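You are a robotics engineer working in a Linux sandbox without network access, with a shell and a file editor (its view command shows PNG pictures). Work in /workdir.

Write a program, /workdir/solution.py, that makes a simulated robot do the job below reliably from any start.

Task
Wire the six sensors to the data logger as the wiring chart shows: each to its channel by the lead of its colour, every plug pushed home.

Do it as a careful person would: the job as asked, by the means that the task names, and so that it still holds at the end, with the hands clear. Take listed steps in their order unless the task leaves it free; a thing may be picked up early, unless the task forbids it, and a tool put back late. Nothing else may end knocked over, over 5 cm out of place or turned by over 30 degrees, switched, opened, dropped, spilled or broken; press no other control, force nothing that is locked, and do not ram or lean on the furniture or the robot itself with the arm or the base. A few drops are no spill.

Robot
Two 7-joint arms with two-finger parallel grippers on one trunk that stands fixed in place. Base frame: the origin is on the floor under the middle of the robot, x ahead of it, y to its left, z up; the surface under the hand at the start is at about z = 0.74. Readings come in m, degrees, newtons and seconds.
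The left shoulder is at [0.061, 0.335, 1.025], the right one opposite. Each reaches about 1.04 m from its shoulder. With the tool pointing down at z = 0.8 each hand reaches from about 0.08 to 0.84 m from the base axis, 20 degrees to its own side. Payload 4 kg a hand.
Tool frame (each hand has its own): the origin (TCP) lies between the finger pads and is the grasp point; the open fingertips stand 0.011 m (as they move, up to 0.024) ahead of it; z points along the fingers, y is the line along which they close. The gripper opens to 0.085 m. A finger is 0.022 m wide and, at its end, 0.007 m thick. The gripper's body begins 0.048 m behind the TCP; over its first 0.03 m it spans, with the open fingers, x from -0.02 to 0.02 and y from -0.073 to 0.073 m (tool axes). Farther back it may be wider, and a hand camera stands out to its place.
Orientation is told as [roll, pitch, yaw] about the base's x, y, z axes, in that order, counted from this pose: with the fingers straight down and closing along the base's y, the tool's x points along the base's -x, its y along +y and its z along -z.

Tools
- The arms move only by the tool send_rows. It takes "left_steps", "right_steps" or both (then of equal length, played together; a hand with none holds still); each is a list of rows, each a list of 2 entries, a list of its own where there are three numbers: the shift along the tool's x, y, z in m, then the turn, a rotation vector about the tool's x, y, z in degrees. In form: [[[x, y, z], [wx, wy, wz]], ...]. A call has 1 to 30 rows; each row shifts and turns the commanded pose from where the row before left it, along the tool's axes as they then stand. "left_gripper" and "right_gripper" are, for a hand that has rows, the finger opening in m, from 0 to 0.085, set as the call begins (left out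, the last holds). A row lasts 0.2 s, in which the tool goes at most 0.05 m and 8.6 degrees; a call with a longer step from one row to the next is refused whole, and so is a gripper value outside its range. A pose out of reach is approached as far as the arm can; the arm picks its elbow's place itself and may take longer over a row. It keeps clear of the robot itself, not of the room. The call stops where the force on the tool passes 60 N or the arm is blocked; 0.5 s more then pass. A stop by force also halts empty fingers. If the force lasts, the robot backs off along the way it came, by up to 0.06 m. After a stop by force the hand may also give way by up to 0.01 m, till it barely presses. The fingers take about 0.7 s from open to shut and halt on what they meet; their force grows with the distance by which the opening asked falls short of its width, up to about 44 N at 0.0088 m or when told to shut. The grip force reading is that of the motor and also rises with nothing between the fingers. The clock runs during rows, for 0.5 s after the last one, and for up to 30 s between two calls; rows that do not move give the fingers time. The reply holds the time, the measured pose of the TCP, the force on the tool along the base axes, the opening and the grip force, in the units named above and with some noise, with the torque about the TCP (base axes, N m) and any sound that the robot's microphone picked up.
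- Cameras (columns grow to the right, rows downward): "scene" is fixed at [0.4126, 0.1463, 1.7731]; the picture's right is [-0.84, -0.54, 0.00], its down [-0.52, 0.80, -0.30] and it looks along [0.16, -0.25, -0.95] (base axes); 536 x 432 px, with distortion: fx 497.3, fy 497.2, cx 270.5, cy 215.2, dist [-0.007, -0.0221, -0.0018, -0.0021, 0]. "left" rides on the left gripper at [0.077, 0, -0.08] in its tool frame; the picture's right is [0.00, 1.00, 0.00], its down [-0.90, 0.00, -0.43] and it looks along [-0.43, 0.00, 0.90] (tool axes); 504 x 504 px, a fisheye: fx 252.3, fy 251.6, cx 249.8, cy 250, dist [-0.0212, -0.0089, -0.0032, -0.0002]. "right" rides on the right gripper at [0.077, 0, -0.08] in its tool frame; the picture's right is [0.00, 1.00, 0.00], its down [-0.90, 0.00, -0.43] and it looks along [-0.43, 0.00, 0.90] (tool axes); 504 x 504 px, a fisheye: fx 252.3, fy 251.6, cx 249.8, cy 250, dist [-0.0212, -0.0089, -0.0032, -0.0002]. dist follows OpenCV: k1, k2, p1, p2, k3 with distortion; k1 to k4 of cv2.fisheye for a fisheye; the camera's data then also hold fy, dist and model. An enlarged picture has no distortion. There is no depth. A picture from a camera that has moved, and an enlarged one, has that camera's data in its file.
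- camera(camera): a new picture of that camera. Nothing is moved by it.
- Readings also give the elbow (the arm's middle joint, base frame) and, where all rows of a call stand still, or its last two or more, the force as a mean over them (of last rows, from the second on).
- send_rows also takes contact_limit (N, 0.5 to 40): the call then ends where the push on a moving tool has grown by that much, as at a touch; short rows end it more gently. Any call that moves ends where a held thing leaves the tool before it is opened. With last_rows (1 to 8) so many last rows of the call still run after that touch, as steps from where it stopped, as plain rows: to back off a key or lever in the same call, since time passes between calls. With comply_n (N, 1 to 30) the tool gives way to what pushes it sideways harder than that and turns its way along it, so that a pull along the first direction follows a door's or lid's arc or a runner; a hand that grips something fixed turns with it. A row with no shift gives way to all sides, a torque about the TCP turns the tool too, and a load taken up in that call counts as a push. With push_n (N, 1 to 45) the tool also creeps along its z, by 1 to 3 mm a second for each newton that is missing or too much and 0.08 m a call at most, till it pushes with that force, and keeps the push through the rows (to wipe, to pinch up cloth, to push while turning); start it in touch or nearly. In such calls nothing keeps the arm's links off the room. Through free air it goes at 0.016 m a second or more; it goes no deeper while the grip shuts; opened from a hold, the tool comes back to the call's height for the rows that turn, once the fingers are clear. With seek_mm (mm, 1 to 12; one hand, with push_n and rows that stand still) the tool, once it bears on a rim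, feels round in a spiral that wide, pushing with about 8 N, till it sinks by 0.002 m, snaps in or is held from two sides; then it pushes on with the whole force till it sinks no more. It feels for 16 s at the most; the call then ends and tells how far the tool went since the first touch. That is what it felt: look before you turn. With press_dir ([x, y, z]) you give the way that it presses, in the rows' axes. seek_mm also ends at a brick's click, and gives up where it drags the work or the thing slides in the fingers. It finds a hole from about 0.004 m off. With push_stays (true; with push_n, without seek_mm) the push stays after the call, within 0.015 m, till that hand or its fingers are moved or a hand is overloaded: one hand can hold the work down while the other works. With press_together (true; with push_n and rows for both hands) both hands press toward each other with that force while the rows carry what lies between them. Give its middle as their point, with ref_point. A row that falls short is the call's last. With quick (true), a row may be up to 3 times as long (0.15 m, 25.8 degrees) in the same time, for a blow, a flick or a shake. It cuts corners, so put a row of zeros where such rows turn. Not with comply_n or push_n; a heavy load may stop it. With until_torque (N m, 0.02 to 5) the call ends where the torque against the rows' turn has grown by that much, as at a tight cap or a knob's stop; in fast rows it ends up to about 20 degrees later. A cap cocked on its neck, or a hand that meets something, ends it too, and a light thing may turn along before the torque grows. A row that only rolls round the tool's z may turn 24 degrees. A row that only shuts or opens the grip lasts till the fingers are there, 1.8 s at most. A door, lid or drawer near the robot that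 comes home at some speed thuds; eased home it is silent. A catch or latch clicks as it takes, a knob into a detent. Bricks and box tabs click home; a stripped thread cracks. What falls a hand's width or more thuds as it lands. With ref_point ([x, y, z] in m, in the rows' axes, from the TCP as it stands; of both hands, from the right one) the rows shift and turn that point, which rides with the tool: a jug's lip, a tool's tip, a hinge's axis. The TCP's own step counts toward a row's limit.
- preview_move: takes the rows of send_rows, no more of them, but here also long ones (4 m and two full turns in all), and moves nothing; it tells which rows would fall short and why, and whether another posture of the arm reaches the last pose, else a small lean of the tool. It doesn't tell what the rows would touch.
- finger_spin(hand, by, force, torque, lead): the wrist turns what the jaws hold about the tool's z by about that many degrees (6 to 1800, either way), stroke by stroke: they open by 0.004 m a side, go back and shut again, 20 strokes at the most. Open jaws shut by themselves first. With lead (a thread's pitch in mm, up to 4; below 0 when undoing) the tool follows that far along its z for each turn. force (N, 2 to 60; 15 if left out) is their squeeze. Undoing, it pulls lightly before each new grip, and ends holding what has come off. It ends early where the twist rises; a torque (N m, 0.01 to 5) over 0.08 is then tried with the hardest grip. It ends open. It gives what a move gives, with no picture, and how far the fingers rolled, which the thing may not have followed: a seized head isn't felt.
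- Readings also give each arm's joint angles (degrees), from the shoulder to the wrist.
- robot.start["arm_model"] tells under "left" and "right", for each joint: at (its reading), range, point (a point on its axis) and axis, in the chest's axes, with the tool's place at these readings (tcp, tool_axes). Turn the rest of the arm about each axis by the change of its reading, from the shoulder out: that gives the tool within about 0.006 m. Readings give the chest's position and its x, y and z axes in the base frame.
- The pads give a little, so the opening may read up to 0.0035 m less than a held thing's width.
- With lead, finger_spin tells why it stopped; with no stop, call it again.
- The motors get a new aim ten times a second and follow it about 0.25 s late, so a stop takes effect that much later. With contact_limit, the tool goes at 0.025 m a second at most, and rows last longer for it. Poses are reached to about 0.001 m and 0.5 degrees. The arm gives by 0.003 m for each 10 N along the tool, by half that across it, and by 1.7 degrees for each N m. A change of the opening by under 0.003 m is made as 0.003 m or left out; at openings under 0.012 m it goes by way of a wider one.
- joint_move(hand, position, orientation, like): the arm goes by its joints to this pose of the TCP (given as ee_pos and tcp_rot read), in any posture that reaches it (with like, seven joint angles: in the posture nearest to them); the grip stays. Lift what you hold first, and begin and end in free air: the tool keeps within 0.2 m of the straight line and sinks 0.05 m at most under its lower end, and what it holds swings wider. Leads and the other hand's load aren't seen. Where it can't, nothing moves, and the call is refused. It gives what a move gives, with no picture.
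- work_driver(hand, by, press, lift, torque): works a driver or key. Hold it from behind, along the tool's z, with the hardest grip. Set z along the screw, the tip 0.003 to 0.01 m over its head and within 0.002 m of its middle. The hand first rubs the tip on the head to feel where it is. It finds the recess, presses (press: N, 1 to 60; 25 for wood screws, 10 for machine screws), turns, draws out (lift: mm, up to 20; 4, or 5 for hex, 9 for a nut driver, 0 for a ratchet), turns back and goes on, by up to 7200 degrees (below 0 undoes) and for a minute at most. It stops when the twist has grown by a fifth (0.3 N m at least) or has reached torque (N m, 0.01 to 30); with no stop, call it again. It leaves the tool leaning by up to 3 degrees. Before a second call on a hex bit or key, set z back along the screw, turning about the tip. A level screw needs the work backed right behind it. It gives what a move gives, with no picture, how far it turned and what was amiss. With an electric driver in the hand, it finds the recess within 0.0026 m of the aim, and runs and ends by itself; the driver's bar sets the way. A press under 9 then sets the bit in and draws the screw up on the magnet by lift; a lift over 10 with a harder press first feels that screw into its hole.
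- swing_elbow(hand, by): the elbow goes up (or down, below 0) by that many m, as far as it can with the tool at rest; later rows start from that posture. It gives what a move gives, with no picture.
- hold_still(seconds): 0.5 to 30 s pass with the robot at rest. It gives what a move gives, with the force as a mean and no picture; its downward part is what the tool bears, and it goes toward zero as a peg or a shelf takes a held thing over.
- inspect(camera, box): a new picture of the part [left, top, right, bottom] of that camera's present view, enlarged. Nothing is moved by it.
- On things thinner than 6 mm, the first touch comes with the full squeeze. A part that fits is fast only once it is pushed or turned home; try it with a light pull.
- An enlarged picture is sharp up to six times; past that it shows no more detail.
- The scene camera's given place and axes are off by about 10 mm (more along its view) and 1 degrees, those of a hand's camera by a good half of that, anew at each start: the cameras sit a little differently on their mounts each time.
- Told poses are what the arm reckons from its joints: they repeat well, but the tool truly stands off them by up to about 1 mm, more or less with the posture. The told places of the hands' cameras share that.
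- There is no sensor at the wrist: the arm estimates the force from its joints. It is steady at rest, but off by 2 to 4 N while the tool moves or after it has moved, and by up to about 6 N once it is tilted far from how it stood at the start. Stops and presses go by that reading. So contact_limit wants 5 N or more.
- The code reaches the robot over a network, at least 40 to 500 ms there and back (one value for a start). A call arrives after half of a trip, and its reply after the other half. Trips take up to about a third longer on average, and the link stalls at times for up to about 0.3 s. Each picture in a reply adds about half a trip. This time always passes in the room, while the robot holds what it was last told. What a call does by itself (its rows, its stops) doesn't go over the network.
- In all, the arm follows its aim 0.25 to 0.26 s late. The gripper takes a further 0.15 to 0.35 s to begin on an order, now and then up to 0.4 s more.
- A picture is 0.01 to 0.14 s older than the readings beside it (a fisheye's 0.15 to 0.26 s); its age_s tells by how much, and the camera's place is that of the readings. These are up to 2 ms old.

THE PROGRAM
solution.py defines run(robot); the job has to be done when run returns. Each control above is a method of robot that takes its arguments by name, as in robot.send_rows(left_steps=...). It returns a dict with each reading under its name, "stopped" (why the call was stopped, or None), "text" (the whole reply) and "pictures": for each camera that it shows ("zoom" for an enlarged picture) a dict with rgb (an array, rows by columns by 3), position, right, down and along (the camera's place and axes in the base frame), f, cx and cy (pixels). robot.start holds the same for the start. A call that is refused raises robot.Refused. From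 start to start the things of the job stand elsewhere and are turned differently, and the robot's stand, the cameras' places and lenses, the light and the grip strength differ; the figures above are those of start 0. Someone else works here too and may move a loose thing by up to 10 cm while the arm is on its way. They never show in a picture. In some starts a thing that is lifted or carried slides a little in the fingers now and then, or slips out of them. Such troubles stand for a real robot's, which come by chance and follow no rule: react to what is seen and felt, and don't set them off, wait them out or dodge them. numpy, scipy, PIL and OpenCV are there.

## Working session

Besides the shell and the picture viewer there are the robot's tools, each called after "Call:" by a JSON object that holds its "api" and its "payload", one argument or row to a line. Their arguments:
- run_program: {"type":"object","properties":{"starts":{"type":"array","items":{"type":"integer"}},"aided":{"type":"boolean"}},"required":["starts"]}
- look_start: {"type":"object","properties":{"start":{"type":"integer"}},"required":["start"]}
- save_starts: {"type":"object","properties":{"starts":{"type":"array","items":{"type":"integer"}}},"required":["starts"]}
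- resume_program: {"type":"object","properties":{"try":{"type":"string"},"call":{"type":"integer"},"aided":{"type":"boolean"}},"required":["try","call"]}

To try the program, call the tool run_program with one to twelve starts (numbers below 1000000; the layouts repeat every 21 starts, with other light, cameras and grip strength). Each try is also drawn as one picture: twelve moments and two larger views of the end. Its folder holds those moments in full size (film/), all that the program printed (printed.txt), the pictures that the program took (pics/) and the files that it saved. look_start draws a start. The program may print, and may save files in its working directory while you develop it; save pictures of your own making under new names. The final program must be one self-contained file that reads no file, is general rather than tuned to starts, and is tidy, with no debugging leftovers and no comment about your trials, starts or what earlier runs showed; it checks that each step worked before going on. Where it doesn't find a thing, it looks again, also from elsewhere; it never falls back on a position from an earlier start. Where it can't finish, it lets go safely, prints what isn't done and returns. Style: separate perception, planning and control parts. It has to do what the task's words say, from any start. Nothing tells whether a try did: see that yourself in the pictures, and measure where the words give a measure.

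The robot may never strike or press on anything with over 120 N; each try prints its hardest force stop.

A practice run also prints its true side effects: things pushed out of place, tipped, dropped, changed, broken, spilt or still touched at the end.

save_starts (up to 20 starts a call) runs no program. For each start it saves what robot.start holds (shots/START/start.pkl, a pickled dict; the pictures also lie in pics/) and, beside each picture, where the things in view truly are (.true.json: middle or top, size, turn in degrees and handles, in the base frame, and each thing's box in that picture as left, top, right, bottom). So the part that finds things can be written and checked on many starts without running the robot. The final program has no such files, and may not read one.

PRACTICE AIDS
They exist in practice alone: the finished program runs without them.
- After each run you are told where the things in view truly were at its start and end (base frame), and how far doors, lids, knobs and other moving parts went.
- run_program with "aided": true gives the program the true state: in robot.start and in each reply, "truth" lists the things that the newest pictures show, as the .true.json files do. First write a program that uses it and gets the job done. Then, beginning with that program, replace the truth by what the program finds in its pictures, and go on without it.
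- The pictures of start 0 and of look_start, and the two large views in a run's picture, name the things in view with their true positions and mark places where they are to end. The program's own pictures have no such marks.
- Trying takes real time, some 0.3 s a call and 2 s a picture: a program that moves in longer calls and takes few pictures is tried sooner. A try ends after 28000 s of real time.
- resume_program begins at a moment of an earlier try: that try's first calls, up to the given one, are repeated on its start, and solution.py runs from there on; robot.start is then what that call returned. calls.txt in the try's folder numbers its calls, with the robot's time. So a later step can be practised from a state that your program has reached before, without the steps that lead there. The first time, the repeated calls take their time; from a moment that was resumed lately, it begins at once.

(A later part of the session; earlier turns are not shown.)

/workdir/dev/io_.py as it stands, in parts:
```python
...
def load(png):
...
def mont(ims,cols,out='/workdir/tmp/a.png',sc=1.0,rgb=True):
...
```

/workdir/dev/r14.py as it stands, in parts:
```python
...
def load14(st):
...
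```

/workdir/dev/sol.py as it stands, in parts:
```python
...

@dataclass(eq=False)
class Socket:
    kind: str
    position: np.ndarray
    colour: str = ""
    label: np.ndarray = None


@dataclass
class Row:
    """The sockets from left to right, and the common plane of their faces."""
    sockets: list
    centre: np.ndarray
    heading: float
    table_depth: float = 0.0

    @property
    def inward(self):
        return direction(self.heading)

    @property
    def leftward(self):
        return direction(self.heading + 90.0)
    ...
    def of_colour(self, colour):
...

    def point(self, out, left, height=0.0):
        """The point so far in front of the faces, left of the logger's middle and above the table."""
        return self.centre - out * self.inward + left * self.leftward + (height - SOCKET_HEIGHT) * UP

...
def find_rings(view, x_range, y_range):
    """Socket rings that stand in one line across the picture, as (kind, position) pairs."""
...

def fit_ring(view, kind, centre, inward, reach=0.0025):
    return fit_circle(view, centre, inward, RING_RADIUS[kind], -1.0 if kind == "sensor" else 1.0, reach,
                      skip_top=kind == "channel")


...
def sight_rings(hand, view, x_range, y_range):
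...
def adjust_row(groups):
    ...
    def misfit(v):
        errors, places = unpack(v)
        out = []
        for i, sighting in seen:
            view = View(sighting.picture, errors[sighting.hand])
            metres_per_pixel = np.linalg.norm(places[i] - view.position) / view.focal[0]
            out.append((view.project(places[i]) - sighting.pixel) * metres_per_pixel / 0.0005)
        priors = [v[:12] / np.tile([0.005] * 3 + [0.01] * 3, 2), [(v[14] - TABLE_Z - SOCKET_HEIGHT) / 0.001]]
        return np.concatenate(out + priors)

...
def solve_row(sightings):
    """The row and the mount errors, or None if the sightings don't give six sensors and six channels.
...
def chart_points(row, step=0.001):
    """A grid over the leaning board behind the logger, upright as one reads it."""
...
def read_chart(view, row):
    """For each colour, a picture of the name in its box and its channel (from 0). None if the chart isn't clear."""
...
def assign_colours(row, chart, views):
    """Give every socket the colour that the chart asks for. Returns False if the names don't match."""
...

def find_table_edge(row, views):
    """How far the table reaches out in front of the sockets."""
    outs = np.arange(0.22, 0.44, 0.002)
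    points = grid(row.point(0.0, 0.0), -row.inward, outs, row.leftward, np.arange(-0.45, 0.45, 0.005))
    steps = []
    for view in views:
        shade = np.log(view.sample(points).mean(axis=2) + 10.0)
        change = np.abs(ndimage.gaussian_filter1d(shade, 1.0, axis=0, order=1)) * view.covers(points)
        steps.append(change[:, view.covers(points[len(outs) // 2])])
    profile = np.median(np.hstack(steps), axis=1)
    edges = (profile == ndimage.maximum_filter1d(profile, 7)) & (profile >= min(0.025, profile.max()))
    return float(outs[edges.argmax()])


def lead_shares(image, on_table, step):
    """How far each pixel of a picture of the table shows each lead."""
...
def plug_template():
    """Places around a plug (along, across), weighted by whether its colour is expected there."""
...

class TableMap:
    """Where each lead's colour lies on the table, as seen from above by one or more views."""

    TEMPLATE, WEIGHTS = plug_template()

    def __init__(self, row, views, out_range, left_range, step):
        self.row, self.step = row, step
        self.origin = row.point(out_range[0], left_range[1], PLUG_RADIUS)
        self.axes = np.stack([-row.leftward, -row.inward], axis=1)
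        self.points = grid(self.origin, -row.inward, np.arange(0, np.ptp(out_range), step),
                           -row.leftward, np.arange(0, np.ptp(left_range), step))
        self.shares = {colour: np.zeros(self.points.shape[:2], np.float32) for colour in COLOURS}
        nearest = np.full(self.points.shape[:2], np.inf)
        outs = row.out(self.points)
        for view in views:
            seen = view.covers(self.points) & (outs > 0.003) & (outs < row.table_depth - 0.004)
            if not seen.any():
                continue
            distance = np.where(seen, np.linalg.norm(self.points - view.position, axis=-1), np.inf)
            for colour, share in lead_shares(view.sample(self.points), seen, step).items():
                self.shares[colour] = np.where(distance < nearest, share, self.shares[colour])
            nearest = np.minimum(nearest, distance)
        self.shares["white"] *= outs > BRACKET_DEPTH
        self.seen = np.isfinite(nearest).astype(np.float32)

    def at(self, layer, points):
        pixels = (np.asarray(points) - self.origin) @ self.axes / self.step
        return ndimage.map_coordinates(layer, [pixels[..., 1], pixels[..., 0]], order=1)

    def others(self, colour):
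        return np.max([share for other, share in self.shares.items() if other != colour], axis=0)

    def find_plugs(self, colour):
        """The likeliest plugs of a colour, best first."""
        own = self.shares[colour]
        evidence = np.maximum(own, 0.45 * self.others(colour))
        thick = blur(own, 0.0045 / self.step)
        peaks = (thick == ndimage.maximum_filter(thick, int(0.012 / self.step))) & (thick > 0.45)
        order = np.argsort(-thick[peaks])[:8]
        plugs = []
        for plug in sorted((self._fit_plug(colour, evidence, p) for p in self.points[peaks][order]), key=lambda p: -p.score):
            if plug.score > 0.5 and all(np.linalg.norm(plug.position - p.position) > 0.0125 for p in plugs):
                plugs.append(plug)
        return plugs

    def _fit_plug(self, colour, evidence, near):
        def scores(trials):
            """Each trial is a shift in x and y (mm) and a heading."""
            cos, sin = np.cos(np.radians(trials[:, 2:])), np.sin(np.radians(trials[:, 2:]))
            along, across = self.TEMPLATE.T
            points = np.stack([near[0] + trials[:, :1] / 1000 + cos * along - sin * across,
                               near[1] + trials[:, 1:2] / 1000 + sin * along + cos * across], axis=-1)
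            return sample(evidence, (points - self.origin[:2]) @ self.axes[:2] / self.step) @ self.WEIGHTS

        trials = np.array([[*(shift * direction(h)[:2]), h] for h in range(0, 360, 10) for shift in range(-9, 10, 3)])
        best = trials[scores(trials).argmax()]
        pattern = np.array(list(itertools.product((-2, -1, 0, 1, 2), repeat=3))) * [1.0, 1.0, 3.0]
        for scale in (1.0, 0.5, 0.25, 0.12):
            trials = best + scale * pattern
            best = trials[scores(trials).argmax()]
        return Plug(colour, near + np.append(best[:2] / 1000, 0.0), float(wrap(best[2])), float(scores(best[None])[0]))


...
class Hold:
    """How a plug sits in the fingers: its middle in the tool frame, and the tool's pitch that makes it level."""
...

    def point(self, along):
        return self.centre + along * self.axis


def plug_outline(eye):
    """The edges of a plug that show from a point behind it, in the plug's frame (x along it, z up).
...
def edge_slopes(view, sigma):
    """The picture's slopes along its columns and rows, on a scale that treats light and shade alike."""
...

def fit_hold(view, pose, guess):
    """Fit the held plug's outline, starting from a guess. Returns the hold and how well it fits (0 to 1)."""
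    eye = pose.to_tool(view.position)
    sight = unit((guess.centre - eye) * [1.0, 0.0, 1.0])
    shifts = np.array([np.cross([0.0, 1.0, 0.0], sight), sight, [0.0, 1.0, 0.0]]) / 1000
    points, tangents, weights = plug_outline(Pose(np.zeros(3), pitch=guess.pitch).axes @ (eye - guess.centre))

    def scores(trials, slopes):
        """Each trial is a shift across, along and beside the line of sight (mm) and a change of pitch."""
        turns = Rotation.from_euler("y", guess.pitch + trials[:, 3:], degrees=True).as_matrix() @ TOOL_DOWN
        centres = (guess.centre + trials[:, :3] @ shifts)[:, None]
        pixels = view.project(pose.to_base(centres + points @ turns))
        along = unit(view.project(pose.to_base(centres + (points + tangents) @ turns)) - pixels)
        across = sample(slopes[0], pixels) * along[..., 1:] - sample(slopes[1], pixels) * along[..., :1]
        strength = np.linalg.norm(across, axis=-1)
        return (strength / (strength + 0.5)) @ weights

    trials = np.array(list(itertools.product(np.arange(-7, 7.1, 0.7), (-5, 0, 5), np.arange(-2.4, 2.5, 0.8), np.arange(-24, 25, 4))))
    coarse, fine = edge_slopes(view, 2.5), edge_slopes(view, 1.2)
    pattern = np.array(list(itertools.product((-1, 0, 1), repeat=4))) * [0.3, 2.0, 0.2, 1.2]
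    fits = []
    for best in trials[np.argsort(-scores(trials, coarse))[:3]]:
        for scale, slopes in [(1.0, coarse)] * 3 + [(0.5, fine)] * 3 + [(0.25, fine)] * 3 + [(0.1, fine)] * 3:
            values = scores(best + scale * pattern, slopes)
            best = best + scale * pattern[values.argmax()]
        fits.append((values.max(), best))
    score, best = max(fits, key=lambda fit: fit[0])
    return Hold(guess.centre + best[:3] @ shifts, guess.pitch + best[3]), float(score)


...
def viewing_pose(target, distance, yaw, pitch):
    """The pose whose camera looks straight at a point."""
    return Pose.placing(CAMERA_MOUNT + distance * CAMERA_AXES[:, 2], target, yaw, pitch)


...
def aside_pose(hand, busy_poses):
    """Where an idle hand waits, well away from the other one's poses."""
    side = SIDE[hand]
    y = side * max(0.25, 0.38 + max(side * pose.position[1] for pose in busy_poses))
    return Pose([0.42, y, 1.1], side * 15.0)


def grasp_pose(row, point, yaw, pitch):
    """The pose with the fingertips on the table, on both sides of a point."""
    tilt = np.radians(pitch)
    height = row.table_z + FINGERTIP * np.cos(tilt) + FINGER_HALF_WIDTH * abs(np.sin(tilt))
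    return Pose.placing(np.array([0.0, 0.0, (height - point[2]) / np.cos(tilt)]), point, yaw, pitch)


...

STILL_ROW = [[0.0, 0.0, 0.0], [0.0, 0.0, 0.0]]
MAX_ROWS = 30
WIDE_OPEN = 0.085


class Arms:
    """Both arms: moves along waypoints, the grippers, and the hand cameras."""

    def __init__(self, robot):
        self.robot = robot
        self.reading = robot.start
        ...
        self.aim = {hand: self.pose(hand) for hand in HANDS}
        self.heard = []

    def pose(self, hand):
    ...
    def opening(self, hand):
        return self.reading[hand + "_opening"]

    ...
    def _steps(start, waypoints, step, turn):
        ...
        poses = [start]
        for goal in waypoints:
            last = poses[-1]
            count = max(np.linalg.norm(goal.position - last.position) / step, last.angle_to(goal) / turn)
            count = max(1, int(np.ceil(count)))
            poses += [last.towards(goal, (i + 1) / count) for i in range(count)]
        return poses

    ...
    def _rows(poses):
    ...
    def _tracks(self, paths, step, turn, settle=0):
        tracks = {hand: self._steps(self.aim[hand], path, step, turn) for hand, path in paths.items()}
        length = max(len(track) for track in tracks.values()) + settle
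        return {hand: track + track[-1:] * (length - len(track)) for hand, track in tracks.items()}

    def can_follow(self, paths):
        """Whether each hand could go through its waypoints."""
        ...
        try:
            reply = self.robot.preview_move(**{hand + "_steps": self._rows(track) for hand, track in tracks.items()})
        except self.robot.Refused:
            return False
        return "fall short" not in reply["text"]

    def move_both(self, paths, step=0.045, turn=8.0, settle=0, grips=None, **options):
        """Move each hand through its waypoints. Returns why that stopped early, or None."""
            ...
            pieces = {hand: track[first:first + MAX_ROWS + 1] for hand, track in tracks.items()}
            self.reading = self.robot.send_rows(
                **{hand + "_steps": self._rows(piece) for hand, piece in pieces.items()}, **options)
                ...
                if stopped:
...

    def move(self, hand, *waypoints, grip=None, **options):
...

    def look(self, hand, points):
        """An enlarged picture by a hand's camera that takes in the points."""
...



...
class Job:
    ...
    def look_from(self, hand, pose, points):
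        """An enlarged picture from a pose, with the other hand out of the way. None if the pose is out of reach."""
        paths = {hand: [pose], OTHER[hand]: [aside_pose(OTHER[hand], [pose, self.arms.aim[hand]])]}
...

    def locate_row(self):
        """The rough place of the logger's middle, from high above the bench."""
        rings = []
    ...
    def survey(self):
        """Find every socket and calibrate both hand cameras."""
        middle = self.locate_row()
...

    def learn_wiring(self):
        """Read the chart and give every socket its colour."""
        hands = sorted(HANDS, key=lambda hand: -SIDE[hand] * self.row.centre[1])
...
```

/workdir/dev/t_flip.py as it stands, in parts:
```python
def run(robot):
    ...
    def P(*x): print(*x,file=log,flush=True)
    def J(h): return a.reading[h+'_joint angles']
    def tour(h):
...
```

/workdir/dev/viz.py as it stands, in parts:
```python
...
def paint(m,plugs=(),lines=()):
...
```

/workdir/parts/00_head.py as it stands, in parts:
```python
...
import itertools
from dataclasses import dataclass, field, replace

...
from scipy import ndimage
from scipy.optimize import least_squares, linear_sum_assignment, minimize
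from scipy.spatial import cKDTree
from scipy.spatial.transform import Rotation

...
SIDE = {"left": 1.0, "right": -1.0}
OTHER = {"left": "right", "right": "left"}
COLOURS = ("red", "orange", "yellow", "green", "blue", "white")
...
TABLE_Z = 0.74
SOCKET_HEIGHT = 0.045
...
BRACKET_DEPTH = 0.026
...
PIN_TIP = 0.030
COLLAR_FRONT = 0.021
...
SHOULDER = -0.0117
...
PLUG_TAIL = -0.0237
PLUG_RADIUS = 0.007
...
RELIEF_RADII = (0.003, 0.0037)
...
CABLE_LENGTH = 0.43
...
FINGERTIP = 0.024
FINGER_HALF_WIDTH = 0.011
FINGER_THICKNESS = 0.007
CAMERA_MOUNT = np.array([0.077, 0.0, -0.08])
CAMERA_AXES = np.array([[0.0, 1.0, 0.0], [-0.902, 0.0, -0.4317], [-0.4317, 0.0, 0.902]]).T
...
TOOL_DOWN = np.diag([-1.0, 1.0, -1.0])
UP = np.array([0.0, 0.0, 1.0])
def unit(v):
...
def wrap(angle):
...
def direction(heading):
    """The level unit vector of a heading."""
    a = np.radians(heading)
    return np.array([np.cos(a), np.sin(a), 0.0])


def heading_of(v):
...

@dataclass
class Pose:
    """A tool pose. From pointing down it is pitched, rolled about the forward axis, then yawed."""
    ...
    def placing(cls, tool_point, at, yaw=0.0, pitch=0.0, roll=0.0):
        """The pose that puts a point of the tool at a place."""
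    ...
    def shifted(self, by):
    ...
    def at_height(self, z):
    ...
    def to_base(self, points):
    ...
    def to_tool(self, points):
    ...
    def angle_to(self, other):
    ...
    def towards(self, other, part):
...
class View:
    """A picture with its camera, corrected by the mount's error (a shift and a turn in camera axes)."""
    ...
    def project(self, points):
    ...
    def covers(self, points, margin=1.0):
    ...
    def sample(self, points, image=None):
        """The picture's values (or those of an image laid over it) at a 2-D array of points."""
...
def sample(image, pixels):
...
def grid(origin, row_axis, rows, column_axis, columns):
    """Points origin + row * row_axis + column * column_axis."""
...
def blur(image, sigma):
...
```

```bash
cd /workdir && python - <<'EOF'
import re
def sub(f,a,b,n=1):
    s=open(f).read(); assert s.count(a)>=1,(f,a); open(f,'w').write(s.replace(a,b) if n==0 else s.replace(a,b,n))
f='parts/00_head.py'
sub(f,"from dataclasses import dataclass, field, replace","from collections import Counter\nfrom dataclasses import dataclass, replace")
sub(f,"from scipy.optimize import least_squares, linear_sum_assignment, minimize\nfrom scipy.spatial import cKDTree\n","from scipy.optimize import least_squares, linear_sum_assignment\n")
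sub(f,"    return np.array([np.cos(a), np.sin(a), 0.0])\n","    return np.stack([np.cos(a), np.sin(a), np.zeros_like(a)], axis=-1)\n")
sub(f,"@dataclass\nclass Pose:",'''def level_distance(a, b):
    return np.linalg.norm((a - b)[..., :2], axis=-1)


@dataclass
class Pose:''')
f='parts/10_sockets.py'
sub(f,"    label: np.ndarray = None\n","    filled: bool = False\n")
sub(f,"(v[14] - TABLE_Z - SOCKET_HEIGHT) / 0.001]","(v[14] - TABLE_Z - SOCKET_HEIGHT) / 0.0005]")
sub(f,"    def point(self, out, left, height=0.0):",'''    def seat(self, socket, along=0.0):
        """A point on the axis of a plug that is home in the socket."""
        return socket.position + (along - COLLAR_FRONT) * self.inward

    def point(self, out, left, height=0.0):''')

f='parts/30_table.py'
s=open(f).read()
s=s.replace('''def find_table_edge(''','''@dataclass(eq=False)
class Lead:
    """A lead with its loose plugs, and the colours that lie on top of it."""
    colour: str
    plugs: list
    under: set


def find_table_edge(''')
s=s[:s.index('class TableMap:')]+'''class TableMap:
    """Where each lead's colour lies on the table, as seen from above by one or more views."""

    TEMPLATE, WEIGHTS = plug_template()

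    def __init__(self, row, views, out_range, left_range, step):
        self.row, self.views, self.step = row, views, step
        self.origin = row.point(out_range[0], left_range[1], PLUG_RADIUS)
        self.axes = np.stack([-row.leftward, -row.inward], axis=1)
        self.points = grid(self.origin, -row.inward, np.arange(0, np.ptp(out_range), step),
                           -row.leftward, np.arange(0, np.ptp(left_range), step))
        self.shares = {colour: np.zeros(self.points.shape[:2], np.float32) for colour in COLOURS}
        nearest = np.full(self.points.shape[:2], np.inf)
        outs = row.out(self.points)
        for view in views:
            seen = view.covers(self.points) & (outs > 0.003) & (outs < row.table_depth - 0.004)
            for part in ndimage.find_objects(seen.astype(int)):
                distance = np.where(seen[part], np.linalg.norm(self.points[part] - view.position, axis=-1), np.inf)
                for colour, share in lead_shares(view.sample(self.points[part]), seen[part], step).items():
                    np.copyto(self.shares[colour][part], share, where=distance < nearest[part])
                nearest[part] = np.minimum(nearest[part], distance)
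        self.shares["white"] *= outs > BRACKET_DEPTH
        self.seen = np.isfinite(nearest)
        self.others = {colour: np.max([self.shares[other] for other in COLOURS if other != colour], axis=0)
                       for colour in COLOURS}

    def at(self, layer, points):
        pixels = (np.asarray(points) - self.origin) @ self.axes / self.step
        return ndimage.map_coordinates(layer, [pixels[..., 1], pixels[..., 0]], order=1)

    def patch(self, layer, point, heading, along, across):
        """A layer's values on a grid around a point: rows along the heading, columns across it."""
        return self.at(layer, grid(point, direction(heading), along, direction(heading + 90.0), across))

    def appears_at(self, point):
        """Where something that is above the table shows in the map."""
        eye = min((view.position for view in self.views), key=lambda eye: np.linalg.norm(eye - point))
        return eye + (point - eye) * (self.origin[2] - eye[2]) / (point[2] - eye[2])

    def find_plugs(self, colour):
        """The likeliest loose plugs of a colour, best first."""
        own = self.shares[colour]
        evidence = np.maximum(own, 0.45 * self.others[colour])
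        thick = blur(own, 0.0045 / self.step)
        peaks = (thick == ndimage.maximum_filter(thick, int(0.012 / self.step))) & (thick > 0.4)
        order = np.argsort(-thick[peaks])[:10]
        taken = [self.appears_at(self.row.seat(socket, along)) for socket in self.row.of_colour(colour)
                 if socket.filled for along in (0.0, SHOULDER, PLUG_TAIL)]
        plugs = []
        for plug in sorted((self._fit_plug(colour, evidence, p) for p in self.points[peaks][order]), key=lambda p: -p.score):
            ahead = self.patch(own, plug.position, plug.heading, np.arange(0.016, 0.05, 0.004), np.arange(-8, 9) / 1000)
            runs_on = ahead.max(axis=1).min() > 0.5 and plug.score < SURE_PLUG
            if plug.score > 0.45 and not runs_on and all(level_distance(plug.position, p) > 0.0125 for p in taken):
                plugs.append(plug)
                taken.append(plug.position)
        return plugs

'''+s[s.index('    def _fit_plug('):]+'''
    def trace(self, colour, start, heading, length):
        """Follow a cable from a point, also where it passes under others. Returns points TRACE_STEP apart."""
        own, others = (blur(layer, 0.001 / self.step) for layer in (self.shares[colour], self.others[colour]))
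        gain = np.maximum(np.sqrt(own), 0.35 * others) - 0.4
        turns = np.arange(-24.0, 25.0, 4.0)
        paths, headings, totals = start[None, None], np.array([heading]), np.zeros(1)
        best, best_total = paths[0], 0.0
        while paths.shape[1] < min(length / TRACE_STEP, len(best) + 10):
            parents, turn = np.repeat(np.arange(len(paths)), len(turns)), np.tile(turns, len(paths))
            headings = headings[parents] + turn
            ends = paths[parents, -1] + TRACE_STEP * direction(headings)
            totals = totals[parents] + self.at(gain, ends) - (turn / 45.0) ** 2
            order = np.argsort(-totals)
            cells = np.round(np.column_stack([ends[order, :2] / 0.0015, headings[order] / 8.0]))
            kept = order[np.sort(np.unique(cells, axis=0, return_index=True)[1])[:60]]
            paths = np.concatenate([paths[parents[kept]], ends[kept, None]], axis=1)
            headings, totals = headings[kept], totals[kept]
            if totals[0] > best_total:
                best, best_total = paths[0], totals[0]
        return best

    def cable_of(self, plug, length=CABLE_LENGTH + 0.04):
        return self.trace(plug.colour, plug.position + PLUG_TAIL * direction(plug.heading), plug.heading + 180.0, length)

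    def colours_over(self, colour, cable):
        """The colours that hide a stretch of a traced cable."""
        points = np.linspace(cable[:-1], cable[1:], 5, endpoint=False).reshape(-1, 3)
        own = self.at(self.shares[colour], points)
        return {other for other in COLOURS if (self.at(self.shares[other], points) > own + 0.3).sum() >= 2}

    def find_lead(self, colour):
        """A lead that has a loose end, or None if it isn't seen. A hidden plug is taken to be where its cable ends."""
        filled = [socket for socket in self.row.of_colour(colour) if socket.filled]
        found, loose = self.find_plugs(colour), 2 - len(filled)
        plugs = found[:loose]
        if not filled and not plugs:
            return None
        if len(plugs) < loose or plugs[-1].score < SURE_PLUG:
            cable = self.cable_of(Plug(colour, self.appears_at(self.row.seat(filled[0], SHOULDER)), self.row.heading)
                                  if filled else plugs[0])
            if len(cable) > 3 and (len(plugs) < loose or len(cable) * TRACE_STEP > 0.8 * CABLE_LENGTH):
                at_end = [plug for plug in found[loose - 1:] if level_distance(plug.position, cable[-1]) < 0.04]
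                plugs[loose - 1:] = at_end[:1] or [Plug(colour, cable[-1], heading_of(cable[-1] - cable[-4]))]
        if len(plugs) < loose:
            return None
        return Lead(colour, plugs, set().union(*(self.colours_over(colour, self.cable_of(plug)) for plug in plugs)))

    def offset_of(self, colour, point, heading):
        """The sideways shift from a point to the middle of the lead that runs by it. None if it doesn't."""
        across = np.arange(-0.0105, 0.0106, 0.0005)
        own = self.patch(self.shares[colour], point, heading, np.arange(-0.006, 0.0061, 0.001), across)
        if np.median(own[:, np.abs(across) < 0.005].max(axis=1)) < 0.5:
            return None
        return direction(heading + 90.0) * float(own.sum(axis=0) @ across / own.sum())
'''
s=s.replace('''@dataclass(eq=False)
class Plug:''','''SURE_PLUG = 0.7
TRACE_STEP = 0.005


@dataclass(eq=False)
class Plug:''')
open(f,'w').write(s)

f='parts/35_held.py'
s=open(f).read()
s=s.replace('''
    def point(self, along):
        return self.centre + along * self.axis
''','''
    def point(self, along):
        return self.centre + along * self.axis
''')
s=s[:s.index('def fit_hold(')]+'''def outline_match(view, slopes, outline, centres, axes):
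    """How well the picture's edges follow a plug's outline (0 to 1), for each trial of its place and axes (as rows)."""
    points, tangents, weights = outline
    pixels = view.project(centres[:, None] + points @ axes)
    along = unit(view.project(centres[:, None] + (points + tangents) @ axes) - pixels)
    across = sample(slopes[0], pixels) * along[..., 1:] - sample(slopes[1], pixels) * along[..., :1]
    strength = np.linalg.norm(across, axis=-1)
    return (strength / (strength + 0.5)) @ weights


def fit_hold(view, pose, guess):
    """Fit the held plug's outline, starting from a guess. Returns the hold and how well it fits."""
    eye = pose.to_tool(view.position)
    sight = unit((guess.centre - eye) * [1.0, 0.0, 1.0])
    shifts = np.array([np.cross([0.0, 1.0, 0.0], sight), sight, [0.0, 1.0, 0.0]]) / 1000
    outline = plug_outline(Pose(np.zeros(3), pitch=guess.pitch).axes @ (eye - guess.centre))

    def scores(trials, slopes):
        """Each trial is a shift across, along and beside the line of sight (mm) and a change of pitch."""
        axes = Rotation.from_euler("y", guess.pitch + trials[:, 3:], degrees=True).as_matrix() @ TOOL_DOWN @ pose.axes.T
        centres = pose.to_base(guess.centre + trials[:, :3] @ shifts)
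        return outline_match(view, slopes, outline, centres, axes) - 0.0012 * trials[:, 1] ** 2

    trials = np.array(list(itertools.product(np.arange(-7, 7.1, 0.7), (-5, 0, 5), np.arange(-2.4, 2.5, 0.8),
                                             np.arange(-24, 25, 4))))
    coarse, fine = edge_slopes(view, 2.5), edge_slopes(view, 1.2)
    pattern = np.array(list(itertools.product((-1, 0, 1), repeat=4))) * [0.3, 2.0, 0.2, 1.2]
    fits = []
    for best in trials[np.argsort(-scores(trials, coarse))[:3]]:
        for scale, slopes in [(1.0, coarse)] * 3 + [(0.5, fine)] * 3 + [(0.25, fine)] * 3 + [(0.1, fine)] * 3:
            values = scores(best + scale * pattern, slopes)
            best = best + scale * pattern[values.argmax()]
        fits.append((values.max(), best))
    score, best = max(fits, key=lambda fit: fit[0])
    return Hold(guess.centre + best[:3] @ shifts, guess.pitch + best[3]), float(score)


def fit_seat(view, row, socket):
    """How far the plug in a socket is from home, and how well its outline fits there."""
    axes = np.array([row.inward, row.leftward, UP])
    outline = plug_outline(axes @ (view.position - row.seat(socket)))
    trials = np.array(list(itertools.product(np.arange(-0.009, 0.003, 0.0002), np.arange(-0.002, 0.0021, 0.00025), [0.0])))
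    scores = outline_match(view, edge_slopes(view, 1.5), outline, row.seat(socket) + trials @ axes, axes)
    return -float(trials[scores.argmax(), 0]), float(scores.max())
'''
open(f,'w').write(s)
EOF
cat > parts/40_planning.py <<'EOF'


# =============================================================================
# Planning: poses and paths
# =============================================================================

PLUG_PITCH = -12.0
CABLE_PITCH = -4.0
PLUG_OPENING = 0.021
CABLE_OPENING = 0.014
TRAVEL_HEIGHT = 0.10
TRAVEL_LANE = 0.11
STANDOFF = 0.031
MOST_PUSH = 0.022


class Reach:
    """How far each arm has to stretch for a pose: 1 is a straight arm."""

    def __init__(self, start):
        self.shoulder, self.arm_length, self.wrist = {}, {}, {}
        for hand in HANDS:
            model = start["arm_model"][hand]
            shoulder, elbow, wrist = np.array(model["point"])[[1, 3, 5]]
            self.shoulder[hand] = start["chest position"] + shoulder @ np.array(start["chest axes"])
            self.arm_length[hand] = np.linalg.norm(elbow - shoulder) + np.linalg.norm(wrist - elbow)
            self.wrist[hand] = np.array([0.0, 0.0, -np.linalg.norm(model["tcp"] - wrist)])

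    def stretch(self, hand, poses):
        wrists = np.array([pose.to_base(self.wrist[hand]) for pose in poses])
        return np.linalg.norm(wrists - self.shoulder[hand], axis=1).max() / self.arm_length[hand]

    def hands_for(self, poses):
        """The hands that reach all of the poses, the more comfortable one first."""
        stretches = {hand: self.stretch(hand, poses) for hand in HANDS}
        return [hand for hand in sorted(HANDS, key=stretches.get) if stretches[hand] < 0.98]


def viewing_pose(target, distance, yaw, pitch):
    """The pose whose camera looks straight at a point."""
    return Pose.placing(CAMERA_MOUNT + distance * CAMERA_AXES[:, 2], target, yaw, pitch)


def aside_pose(hand, busy_poses):
    """Where an idle hand waits, well away from the other one's poses."""
    side = SIDE[hand]
    y = side * max(0.25, 0.38 + max(side * pose.position[1] for pose in busy_poses))
    return Pose([0.42, y, 1.1], side * 15.0)


def grasp_pose(row, point, yaw, pitch):
    """The pose with the fingertips on the table, on both sides of a point."""
    tilt = np.radians(pitch)
    height = row.table_z + FINGERTIP * np.cos(tilt) + FINGER_HALF_WIDTH * abs(np.sin(tilt))
    return Pose.placing(np.array([0.0, 0.0, (height - point[2]) / np.cos(tilt)]), point, yaw, pitch)


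def usual_hold(row):
    """How a plug sits in the fingers when it is taken by its middle."""
    point = row.point(0.0, 0.0, PLUG_RADIUS)
    return Hold(grasp_pose(row, point, 0.0, PLUG_PITCH).to_tool(point), PLUG_PITCH)


def seat_pose(row, socket, hold, depth=0.0):
    """The pose that puts a held plug in line with a socket, so much deeper than home."""
    return Pose.placing(hold.centre, row.seat(socket, depth), row.heading, min(hold.pitch, -9.0))


def raised(row, pose):
    return pose.at_height(max(pose.position[2], row.table_z + TRAVEL_HEIGHT))


def route(row, start, goal):
    """Waypoints that keep off the table and the sockets: up, out, across, in and down."""
    def in_lane(pose):
        return pose.shifted(-row.inward * max(0.0, TRAVEL_LANE - row.out(pose.position)))

    first, last = raised(row, start), raised(row, goal)
    return [first, in_lane(first), in_lane(last), last, goal]


def hand_outline():
    """Points on the lower outline of the hand with its fingers a little open, in the tool frame."""
    def ring(front, back, half_width, z):
        corners = np.array([[front, -half_width, z], [front, half_width, z], [back, half_width, z], [back, -half_width, z]])
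        return np.linspace(corners, np.roll(corners, 1, axis=0), 12).reshape(-1, 3)

    levels = [ring(-0.011, 0.011, 0.018, FINGERTIP), ring(-0.012, 0.012, 0.02, -0.015),
              ring(-0.018, 0.018, 0.042, -0.03), ring(-0.018, 0.018, 0.066, -0.075)]
    fingers = [np.linspace(low, high, 6).reshape(-1, 3) for low, high in zip(levels, levels[1:])]
    return np.vstack(fingers + [ring(-0.056, 0.03, 0.035, -0.082), ring(0.07, 0.10, 0.025, -0.08),
                                ring(-0.056, 0.085, 0.045, -0.125)])


def clear_of_row(row, points):
    """Whether points stand clear above the logger, the sensors and the plugs that are in."""
    out, left, height = row.out(points), row.left(points), points[:, 2] - row.table_z
    blocks = [(0.0, np.inf, 0.0, 0.10)]
    for socket in row.sockets:
        middle = row.left(socket.position)
        if socket.kind == "sensor":
            blocks += [(middle, 0.012, BRACKET_DEPTH, 0.006), (middle, 0.03, -0.014, 0.15), (middle, 0.012, -0.021, 0.185)]
        if socket.filled:
            blocks.append((middle, PLUG_RADIUS, COLLAR_FRONT - PLUG_TAIL, SOCKET_HEIGHT + PLUG_RADIUS))
    margin = 0.004
    return not any(((np.abs(left - middle) < half_width + margin) & (out < front + margin) & (height < top + margin)).any()
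                   for middle, half_width, front, top in blocks)


HAND_OUTLINE = hand_outline()


def hand_is_clear(row, pose):
    return clear_of_row(row, pose.to_base(HAND_OUTLINE))


def poses_to_look_down(row, reach, hand, point):
    """Poses that put a hand's camera as nearly straight above a point as it gets, the best first."""
    yaw = heading_of(point - reach.shoulder[hand])
    for behind, height in itertools.product((0.0, 0.025, 0.05, 0.08), (0.22, 0.27)):
        pose = Pose.placing(CAMERA_MOUNT, point - behind * direction(yaw) + height * UP, yaw, -20.0)
        if hand in reach.hands_for([pose]) and hand_is_clear(row, pose.shifted(-0.015 * UP)):
            yield pose


# =============================================================================
# Planning: which plug next, how to take it and where to
# =============================================================================

@dataclass
class Grasp:
    """Where to close the fingers on a lead: on a plug's body, or else on the cable behind it."""
    point: np.ndarray
    pose: Pose
    drawn_back: Pose
    behind: float

    @property
    def on_plug(self):
        return self.behind < -SHOULDER

    @property
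    def opening(self):
        return PLUG_OPENING if self.on_plug else CABLE_OPENING


@dataclass
class Errand:
    """A loose plug, its socket, and where the lead's other end is."""
    plug: Plug
    socket: Socket
    other_end: np.ndarray


def wired_curve(row, colour):
    """Roughly where a lead will lie once both of its plugs are in."""
    a, b = (row.seat(socket, PLUG_TAIL) for socket in row.of_colour(colour))
    t = np.linspace(0.0, 1.0, 80)[:, None]
    curves = [a + (b - a) * t * t * (3 - 2 * t) - row.inward * depth * 4 * t * (1 - t) for depth in np.arange(0.04, 0.24, 0.01)]
    return min(curves, key=lambda curve: abs(level_distance(curve[1:], curve[:-1]).sum() + 0.02 - CABLE_LENGTH))


def choose_lead(row, leads):
    """A half-wired lead, or else the first of the order that drags the fewest leads and buries the fewest plugs."""
    for lead in leads:
        if len(lead.plugs) == 1:
            return lead
    harm = {}
    for first, later in itertools.permutations(leads, 2):
        curve = wired_curve(row, first.colour)
        gaps = np.array([level_distance(curve, plug.position).min() for plug in later.plugs])
        harm[first, later] = np.exp(-(gaps / 0.035) ** 2).sum() + 1.5 * (later.colour in first.under)
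    return min(itertools.permutations(leads), key=lambda order: sum(harm[pair] for pair in itertools.combinations(order, 2)))[0]


def choose_errand(row, table, lead):
    """Which plug goes into which socket next, so that the other plug is neither dragged far nor covered."""
    sockets = sorted(row.of_colour(lead.colour), key=lambda socket: socket.filled)
    if len(lead.plugs) == 1:
        return Errand(lead.plugs[0], sockets[0], row.seat(sockets[1], PLUG_TAIL))
    options = []
    for (plug, other), (socket, other_socket) in itertools.product((lead.plugs, lead.plugs[::-1]), (sockets, sockets[::-1])):
        side = np.sign(row.left(plug.position) - row.left(other.position))
        other_end = other.position + PLUG_TAIL * direction(other.heading)
        spread = side * (row.left(socket.position) - row.left(other_socket.position))
        drag = max(0.0, level_distance(row.seat(socket, PLUG_TAIL), other_end) - 0.36) / 0.04
        crossing = 0.0 if spread > 0 else 1.5 if spread > -0.25 else 10.0
        covering = 2.0 * (side * (row.left(socket.position) - row.left(other.position)) < 0.04)
        blocked = 0.8 * (not any(grasp.on_plug for grasp in free_grasps(row, table, plug)))
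        options.append((drag + crossing + covering + blocked, Errand(plug, socket, other_end)))
    return min(options, key=lambda option: option[0])[1]


def fingers_have_room(table, colour, grasp):
    """Whether nothing but the lead itself lies under or between the fingers."""
    half_width = grasp.opening / 2 + FINGER_THICKNESS + 0.002
    along, across = np.arange(-0.017, 0.0131, 0.001), np.arange(-half_width, half_width + 0.0001, 0.001)
    own, others = (table.patch(layer, grasp.point, grasp.pose.yaw, along, across) > 0.5
                   for layer in (table.shares[colour], table.others[colour]))
    beside = np.abs(across) > (PLUG_RADIUS if grasp.on_plug else RELIEF_RADII[1]) + 0.0025
    short_of_collar = (along < grasp.behind + 0.006)[:, None]
    return ((own & beside) | (others & (beside | short_of_collar))).sum() < 12


def free_grasps(row, table, plug):
    """The places where the fingers can close on a plug or on its cable, the best first."""
    places = []
    if plug.score > 0.6:
        places += [(plug.position - behind * direction(plug.heading), plug.heading, behind, PLUG_PITCH) for behind in (0.002, 0.008)]
    cable = table.cable_of(plug, 0.12)
    for i in range(1, len(cable) - 2):
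        if table.at(table.shares[plug.colour], cable[i - 1:i + 2]).min() > 0.4:
            places.append((cable[i], heading_of(cable[max(0, i - 2)] - cable[i + 2]), i * TRACE_STEP - PLUG_TAIL, CABLE_PITCH))
    for point, heading, behind, pitch in places:
        pose = grasp_pose(row, point, heading, pitch)
        drawn_back = pose.shifted(0.008 * UP - (behind + PIN_TIP) * direction(heading))
        if not hand_is_clear(row, drawn_back):
            drawn_back = pose.shifted(0.008 * UP - PIN_TIP * row.inward)
        grasp = Grasp(point, pose, drawn_back, behind)
        if fingers_have_room(table, plug.colour, grasp) and hand_is_clear(row, pose):
            yield grasp


def wiring_hands(row, reach, pose, socket):
    """The hands that can take a plug at a pose and push it home."""
    hold = usual_hold(row)
    return reach.hands_for([pose, raised(row, pose), raised(row, seat_pose(row, socket, hold, -STANDOFF)),
                            seat_pose(row, socket, hold, MOST_PUSH)])


def laying_pose(row, reach, table, errand, hand, grasp, near):
    """The pose that lays the errand's plug on a free spot near a point, from where it can be wired. None if there is none."""
    own = table.shares[errand.plug.colour] > 0.4
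    stays = level_distance(table.points, errand.other_end) < level_distance(table.points, errand.plug.position)
    taken = (table.others[errand.plug.colour] > 0.4) | (own & stays) | ~table.seen
    room = ndimage.distance_transform_edt(~taken) * table.step
    spots = grid(row.point(0.0, 0.0, PLUG_RADIUS), -row.inward, np.arange(0.09, row.table_depth - 0.07, 0.01),
                 row.leftward, np.arange(-0.45, 0.451, 0.01)).reshape(-1, 3)
    spots, turns = np.repeat(spots, 3, axis=0), np.tile([0.0, -25.0, 25.0], len(spots))
    headings = row.heading + turns + np.clip(140.0 * (row.left(spots) - row.left(errand.other_end)), -45.0, 45.0)
    lengthwise = spots[:, None] + direction(headings)[:, None] * np.arange(-0.035, 0.026, 0.01)[:, None]
    cost = (level_distance(spots, near) + 0.3 * np.abs(row.left(spots) - row.left(errand.socket.position))
            + 12.0 * np.maximum(0.04 - table.at(room, lengthwise).min(axis=1), 0.0)
            + 6.0 * np.maximum(level_distance(spots, errand.other_end) - 0.33, 0.0) + 0.0005 * np.abs(turns))
    for i in np.argsort(cost):
        pose = grasp_pose(row, spots[i] - grasp.behind * direction(headings[i]), headings[i], grasp.pose.pitch)
        if (hand in reach.hands_for([raised(row, landing_start(pose))])
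                and wiring_hands(row, reach, grasp_pose(row, spots[i], headings[i], PLUG_PITCH), errand.socket)):
            return pose
    return None


def landing_start(pose):
    """A lead is laid down with a backward stroke, so that its plug comes to lie straight."""
    return pose.shifted(0.03 * direction(pose.yaw) + 0.03 * UP)


def possible_moves(row, reach, table, errand, grasps):
    """Ways to get on with an errand, the best first, as (hand, grasp, pose to lay the plug down at or None to wire it)."""
    for grasp in grasps:
        if grasp.on_plug:
            yield from ((hand, grasp, None) for hand in wiring_hands(row, reach, grasp.pose, errand.socket))
        for hand in reach.hands_for([grasp.pose, raised(row, grasp.pose)]):
            pose = laying_pose(row, reach, table, errand, hand, grasp, errand.plug.position)
            if pose is not None:
                yield hand, grasp, pose
EOF
python - <<'EOF'
f='/workdir/parts/50_control.py'
s=open(f).read()
s=s.replace('''STILL_ROW = [[0.0, 0.0, 0.0], [0.0, 0.0, 0.0]]
MAX_ROWS = 30
WIDE_OPEN = 0.085
''','''MAX_ROWS = 30
WIDE_OPEN = 0.085
RELEASE_OPENING = 0.024
TOUCH_FORCE = 8.0
SNAG_FORCE = 12.0
PLUG_WIDTHS = (0.012, 0.0148)
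CABLE_WIDTHS = (0.0008, 0.0085)
''')
s=s.replace('''        self.heard = []
''','''        self.heard = Counter()
''')
s=s.replace('''            last = poses[-1]
            count = max(np.linalg.norm(goal.position - last.position) / step, last.angle_to(goal) / turn)
            count = max(1, int(np.ceil(count)))
            poses += [last.towards(goal, (i + 1) / count) for i in range(count)]
''','''            last = poses[-1]
            count = int(np.ceil(max(np.linalg.norm(goal.position - last.position) / step, last.angle_to(goal) / turn)))
            poses += [last.towards(goal, (i + 1) / count) for i in range(count)]
''')
s=s.replace('''        length = max(len(track) for track in tracks.values()) + settle
''','''        length = max(2, max(len(track) for track in tracks.values()) + settle)
''')
s=s[:s.index('    def move_both(')]+'''    def move(self, paths, step=0.045, turn=8.0, settle=0, grip=None, **options):
        """Move each hand through its waypoints. Returns whether that ran without a stop."""
        tracks = self._tracks(paths, step, turn, settle)
        if grip is not None:
            options.update({hand + "_gripper": grip for hand in paths})
        for first in range(0, max(len(track) for track in tracks.values()) - 1, MAX_ROWS):
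            pieces = {hand: track[first:first + MAX_ROWS + 1] for hand, track in tracks.items()}
            self.reading = self.robot.send_rows(
                **{hand + "_steps": self._rows(piece) for hand, piece in pieces.items()}, **options)
            self.heard.update(sound for sound in ("snap", "pop") if sound in str(self.reading.get("heard")))
            self.aim.update({hand: piece[-1] for hand, piece in pieces.items()})
            if self.reading["stopped"]:
                self.aim.update({hand: self.pose(hand) for hand in paths})
                return False
        return True

    def go(self, paths, **options):
        """Move through free air and come to rest. Returns whether every hand arrived."""
        for _ in range(2):
            if not self.move(paths, settle=2, **options):
                return False
            self.aim.update({hand: self.pose(hand) for hand in paths})
            paths = {hand: path[-1:] for hand, path in paths.items()
                     if np.linalg.norm(self.aim[hand].position - path[-1].position) > 0.004
                     or self.aim[hand].angle_to(path[-1]) > 2.5}
            if not paths:
                return True
        return False

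    def centre_wrist(self, hand):
        """Turn the wrist over if that leaves its last joint more room to both sides. The tool's pose stays."""
        angles = np.array(self.reading[hand + "_joint angles"])
        if abs(angles[6]) > 90:
            angles[4:] = wrap(angles[4] + 180), -angles[5], wrap(angles[6] + 180)
            try:
                self.reading = self.robot.joint_move(hand=hand, position=self.reading[hand + "_ee_pos"],
                                                     orientation=self.reading[hand + "_tcp_rot"], like=angles.tolist())
            except self.robot.Refused:
                return
            self.aim[hand] = self.pose(hand)

    def carry(self, hand, waypoints):
        """Move a held lead. Returns False if it snags or is lost."""
        return self.go({hand: waypoints}, step=0.02, contact_limit=SNAG_FORCE)

    def lower(self, hand, pose):
        """Go down to a pose, or to a touch before it. Returns how far above it the hand ends."""
        self.move({hand: [pose]}, step=0.004, settle=1, contact_limit=TOUCH_FORCE)
        return self.pose(hand).position[2] - pose.position[2]

    def shut(self, hand):
        self.move({hand: []}, grip=0.0, settle=3)

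    def holds(self, hand, widths):
        return widths[0] < self.opening(hand) < widths[1]

    def let_go(self, hand, height):
        """Take the load off the arm, open the fingers and go straight up to a height."""
        self.move({hand: [self.pose(hand)]}, step=0.005)
        self.move({hand: []}, grip=RELEASE_OPENING, settle=3)
        self.go({hand: [self.aim[hand].at_height(max(height, self.aim[hand].position[2]))]}, step=0.02)

    def push(self, hand, home, inward):
        """Push a held plug toward its home pose, harder and harder until it snaps in. Returns whether it did."""
        snaps = self.heard["snap"]
        self.move({hand: [home.shifted(-inward * (PIN_TIP - COLLAR_FRONT + 0.003))]}, step=0.005)
        for depth in np.linspace(0.002, MOST_PUSH, 5):
            unstopped = self.move({hand: [home.shifted(inward * depth)]}, step=0.002, settle=1)
            if self.heard["snap"] > snaps or not unstopped:
                break
        return self.heard["snap"] > snaps

'''+s[s.index('    def look('):].rstrip('\n')+'\n'
open(f,'w').write(s)
EOF
cat > parts/60_job.py <<'EOF'


# =============================================================================
# The job
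# =============================================================================

# Looks at the row, for the left hand: (metres left of the logger's middle, distance, yaw, pitch).
CLOSE_LOOKS = [(0.29, 0.25, 0, -35), (0.26, 0.23, -15, -20), (0.27, 0.22, 40, -25),
               (0.22, 0.28, 0, -3), (0.06, 0.23, -25, -35), (0.04, 0.22, 15, -20)]
MORE_LOOKS = [(0.36, 0.28, 15, -30), (0.18, 0.26, -10, -42), (0.0, 0.28, -10, -28)]
# Looks at the table, for the left hand: (out, left, height).
OVERVIEWS = [(0.15, 0.24, 0.34), (0.10, 0.30, 0.36), (0.20, 0.20, 0.31)]
MOST_SETBACKS = 14
HOME_GAP = 0.0025
SEEN_PLUG = 0.45


class Job:
    def __init__(self, robot):
        self.arms = Arms(robot)
        self.reach = Reach(robot.start)
        self.row = None
        self.row_views = []
        self.setbacks = Counter()
        self.failed_grasps = []

    # ---- Getting about ----

    def can_visit(self, hand, waypoints):
        idle = aside_pose(OTHER[hand], waypoints + [self.arms.aim[hand]])
        return self.arms.can_follow({hand: waypoints, OTHER[hand]: [idle]})

    def make_room(self, hand, waypoints):
        """Move the other hand away from where this one is going."""
        idle = OTHER[hand]
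        aside = aside_pose(idle, waypoints + [self.arms.aim[hand]])
        return self.arms.go({idle: self.path_to(idle, aside)})

    def path_to(self, hand, pose):
        return [pose] if self.row is None else route(self.row, self.arms.aim[hand], pose)

    def look_from(self, hand, pose, points):
        """An enlarged picture from a pose, with the other hand out of the way. None if the pose is out of reach."""
        path = self.path_to(hand, pose)
        if self.can_visit(hand, path) and self.make_room(hand, path) and self.arms.go({hand: path}):
            return self.arms.look(hand, points)
        return None

    def stand_clear(self):
        """Let go of anything that is held and take both hands up and away."""
        for hand in HANDS:
            if self.row is not None and self.arms.opening(hand) < PLUG_WIDTHS[1]:
                self.put_down(hand, None)
        self.arms.go({hand: self.path_to(hand, Pose([0.42, SIDE[hand] * 0.5, 1.12], SIDE[hand] * 15.0)) for hand in HANDS})

    # ---- Learning the bench ----

    def locate_row(self):
        """The rough place of the logger's middle, from high above the bench."""
        rings = []
        for x, y in ((0.47, -0.05), (0.42, 0.05), (0.52, -0.12)):
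            poses = {hand: Pose([x, y + SIDE[hand] * 0.21, 1.0], pitch=-30) for hand in HANDS}
            self.arms.go({hand: [pose] for hand, pose in poses.items()}, grip=WIDE_OPEN)
            for hand, pose in poses.items():
                xs, ys = (x + 0.05, x + 0.35), (pose.position[1] - 0.32, pose.position[1] + 0.32)
                view = self.arms.look(hand, [[a, b, TABLE_Z + SOCKET_HEIGHT] for a in xs for b in ys])
                rings += find_rings(view, xs, ys)
            sensors = np.array([position for kind, position in rings if kind == "sensor"]).reshape(-1, 3)
            if len(sensors) and (np.diff(np.sort(sensors[:, 1])) > 0.04).sum() == len(COLOURS) - 1:
                return np.array([np.median(sensors[:, 0]), (sensors[:, 1].min() + sensors[:, 1].max()) / 2, sensors[0, 2]])
        return None

    def survey(self):
        """Find every socket and calibrate both hand cameras."""
        middle = self.locate_row()
        if middle is None:
            return False
        sightings, pictures = [], []
        for looks in (CLOSE_LOOKS, MORE_LOOKS):
            for hand in HANDS:
                for left, distance, yaw, pitch in looks:
                    target = middle + [0.0, SIDE[hand] * left, 0.0]
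                    frame = [target + [0.0, y * distance, z] for y in (-0.6, 0.6) for z in (-0.04, 0.05)]
                    view = self.look_from(hand, viewing_pose(target, distance, SIDE[hand] * yaw, pitch), frame)
                    if view is not None:
                        pictures.append((hand, view.picture))
                        sightings += sight_rings(hand, view, target[0] + np.array([-0.03, 0.03]),
                                                 target[1] + np.array([-0.25, 0.25]))
                self.arms.go({hand: [aside_pose(hand, [Pose(middle)])]})
            solved = solve_row(sightings)
            if solved:
                self.row, self.arms.mount_error = solved
                self.row_views = [View(picture, self.arms.mount_error[hand]) for hand, picture in pictures]
                return True
        return False

    def learn_wiring(self):
        """Read the chart and give every socket its colour."""
        hands = sorted(HANDS, key=lambda hand: -SIDE[hand] * self.row.centre[1])
        for out, left, height in ((0.04, 0.0, 0.37), (0.0, 0.04, 0.41), (0.08, -0.04, 0.42)):
            for hand in hands:
                pose = Pose(self.row.point(out, left, height), self.row.heading, -35)
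                view = self.look_from(hand, pose, chart_points(self.row, step=0.01))
                chart = view and read_chart(view, self.row)
                if chart and assign_colours(self.row, chart, self.row_views):
                    return True
        return False

    # ---- Looking at the leads ----

    def map_table(self):
        """Map the whole table; after setbacks, from other places."""
        row = self.row
        out, left, height = OVERVIEWS[sum(self.setbacks.values()) % len(OVERVIEWS)]
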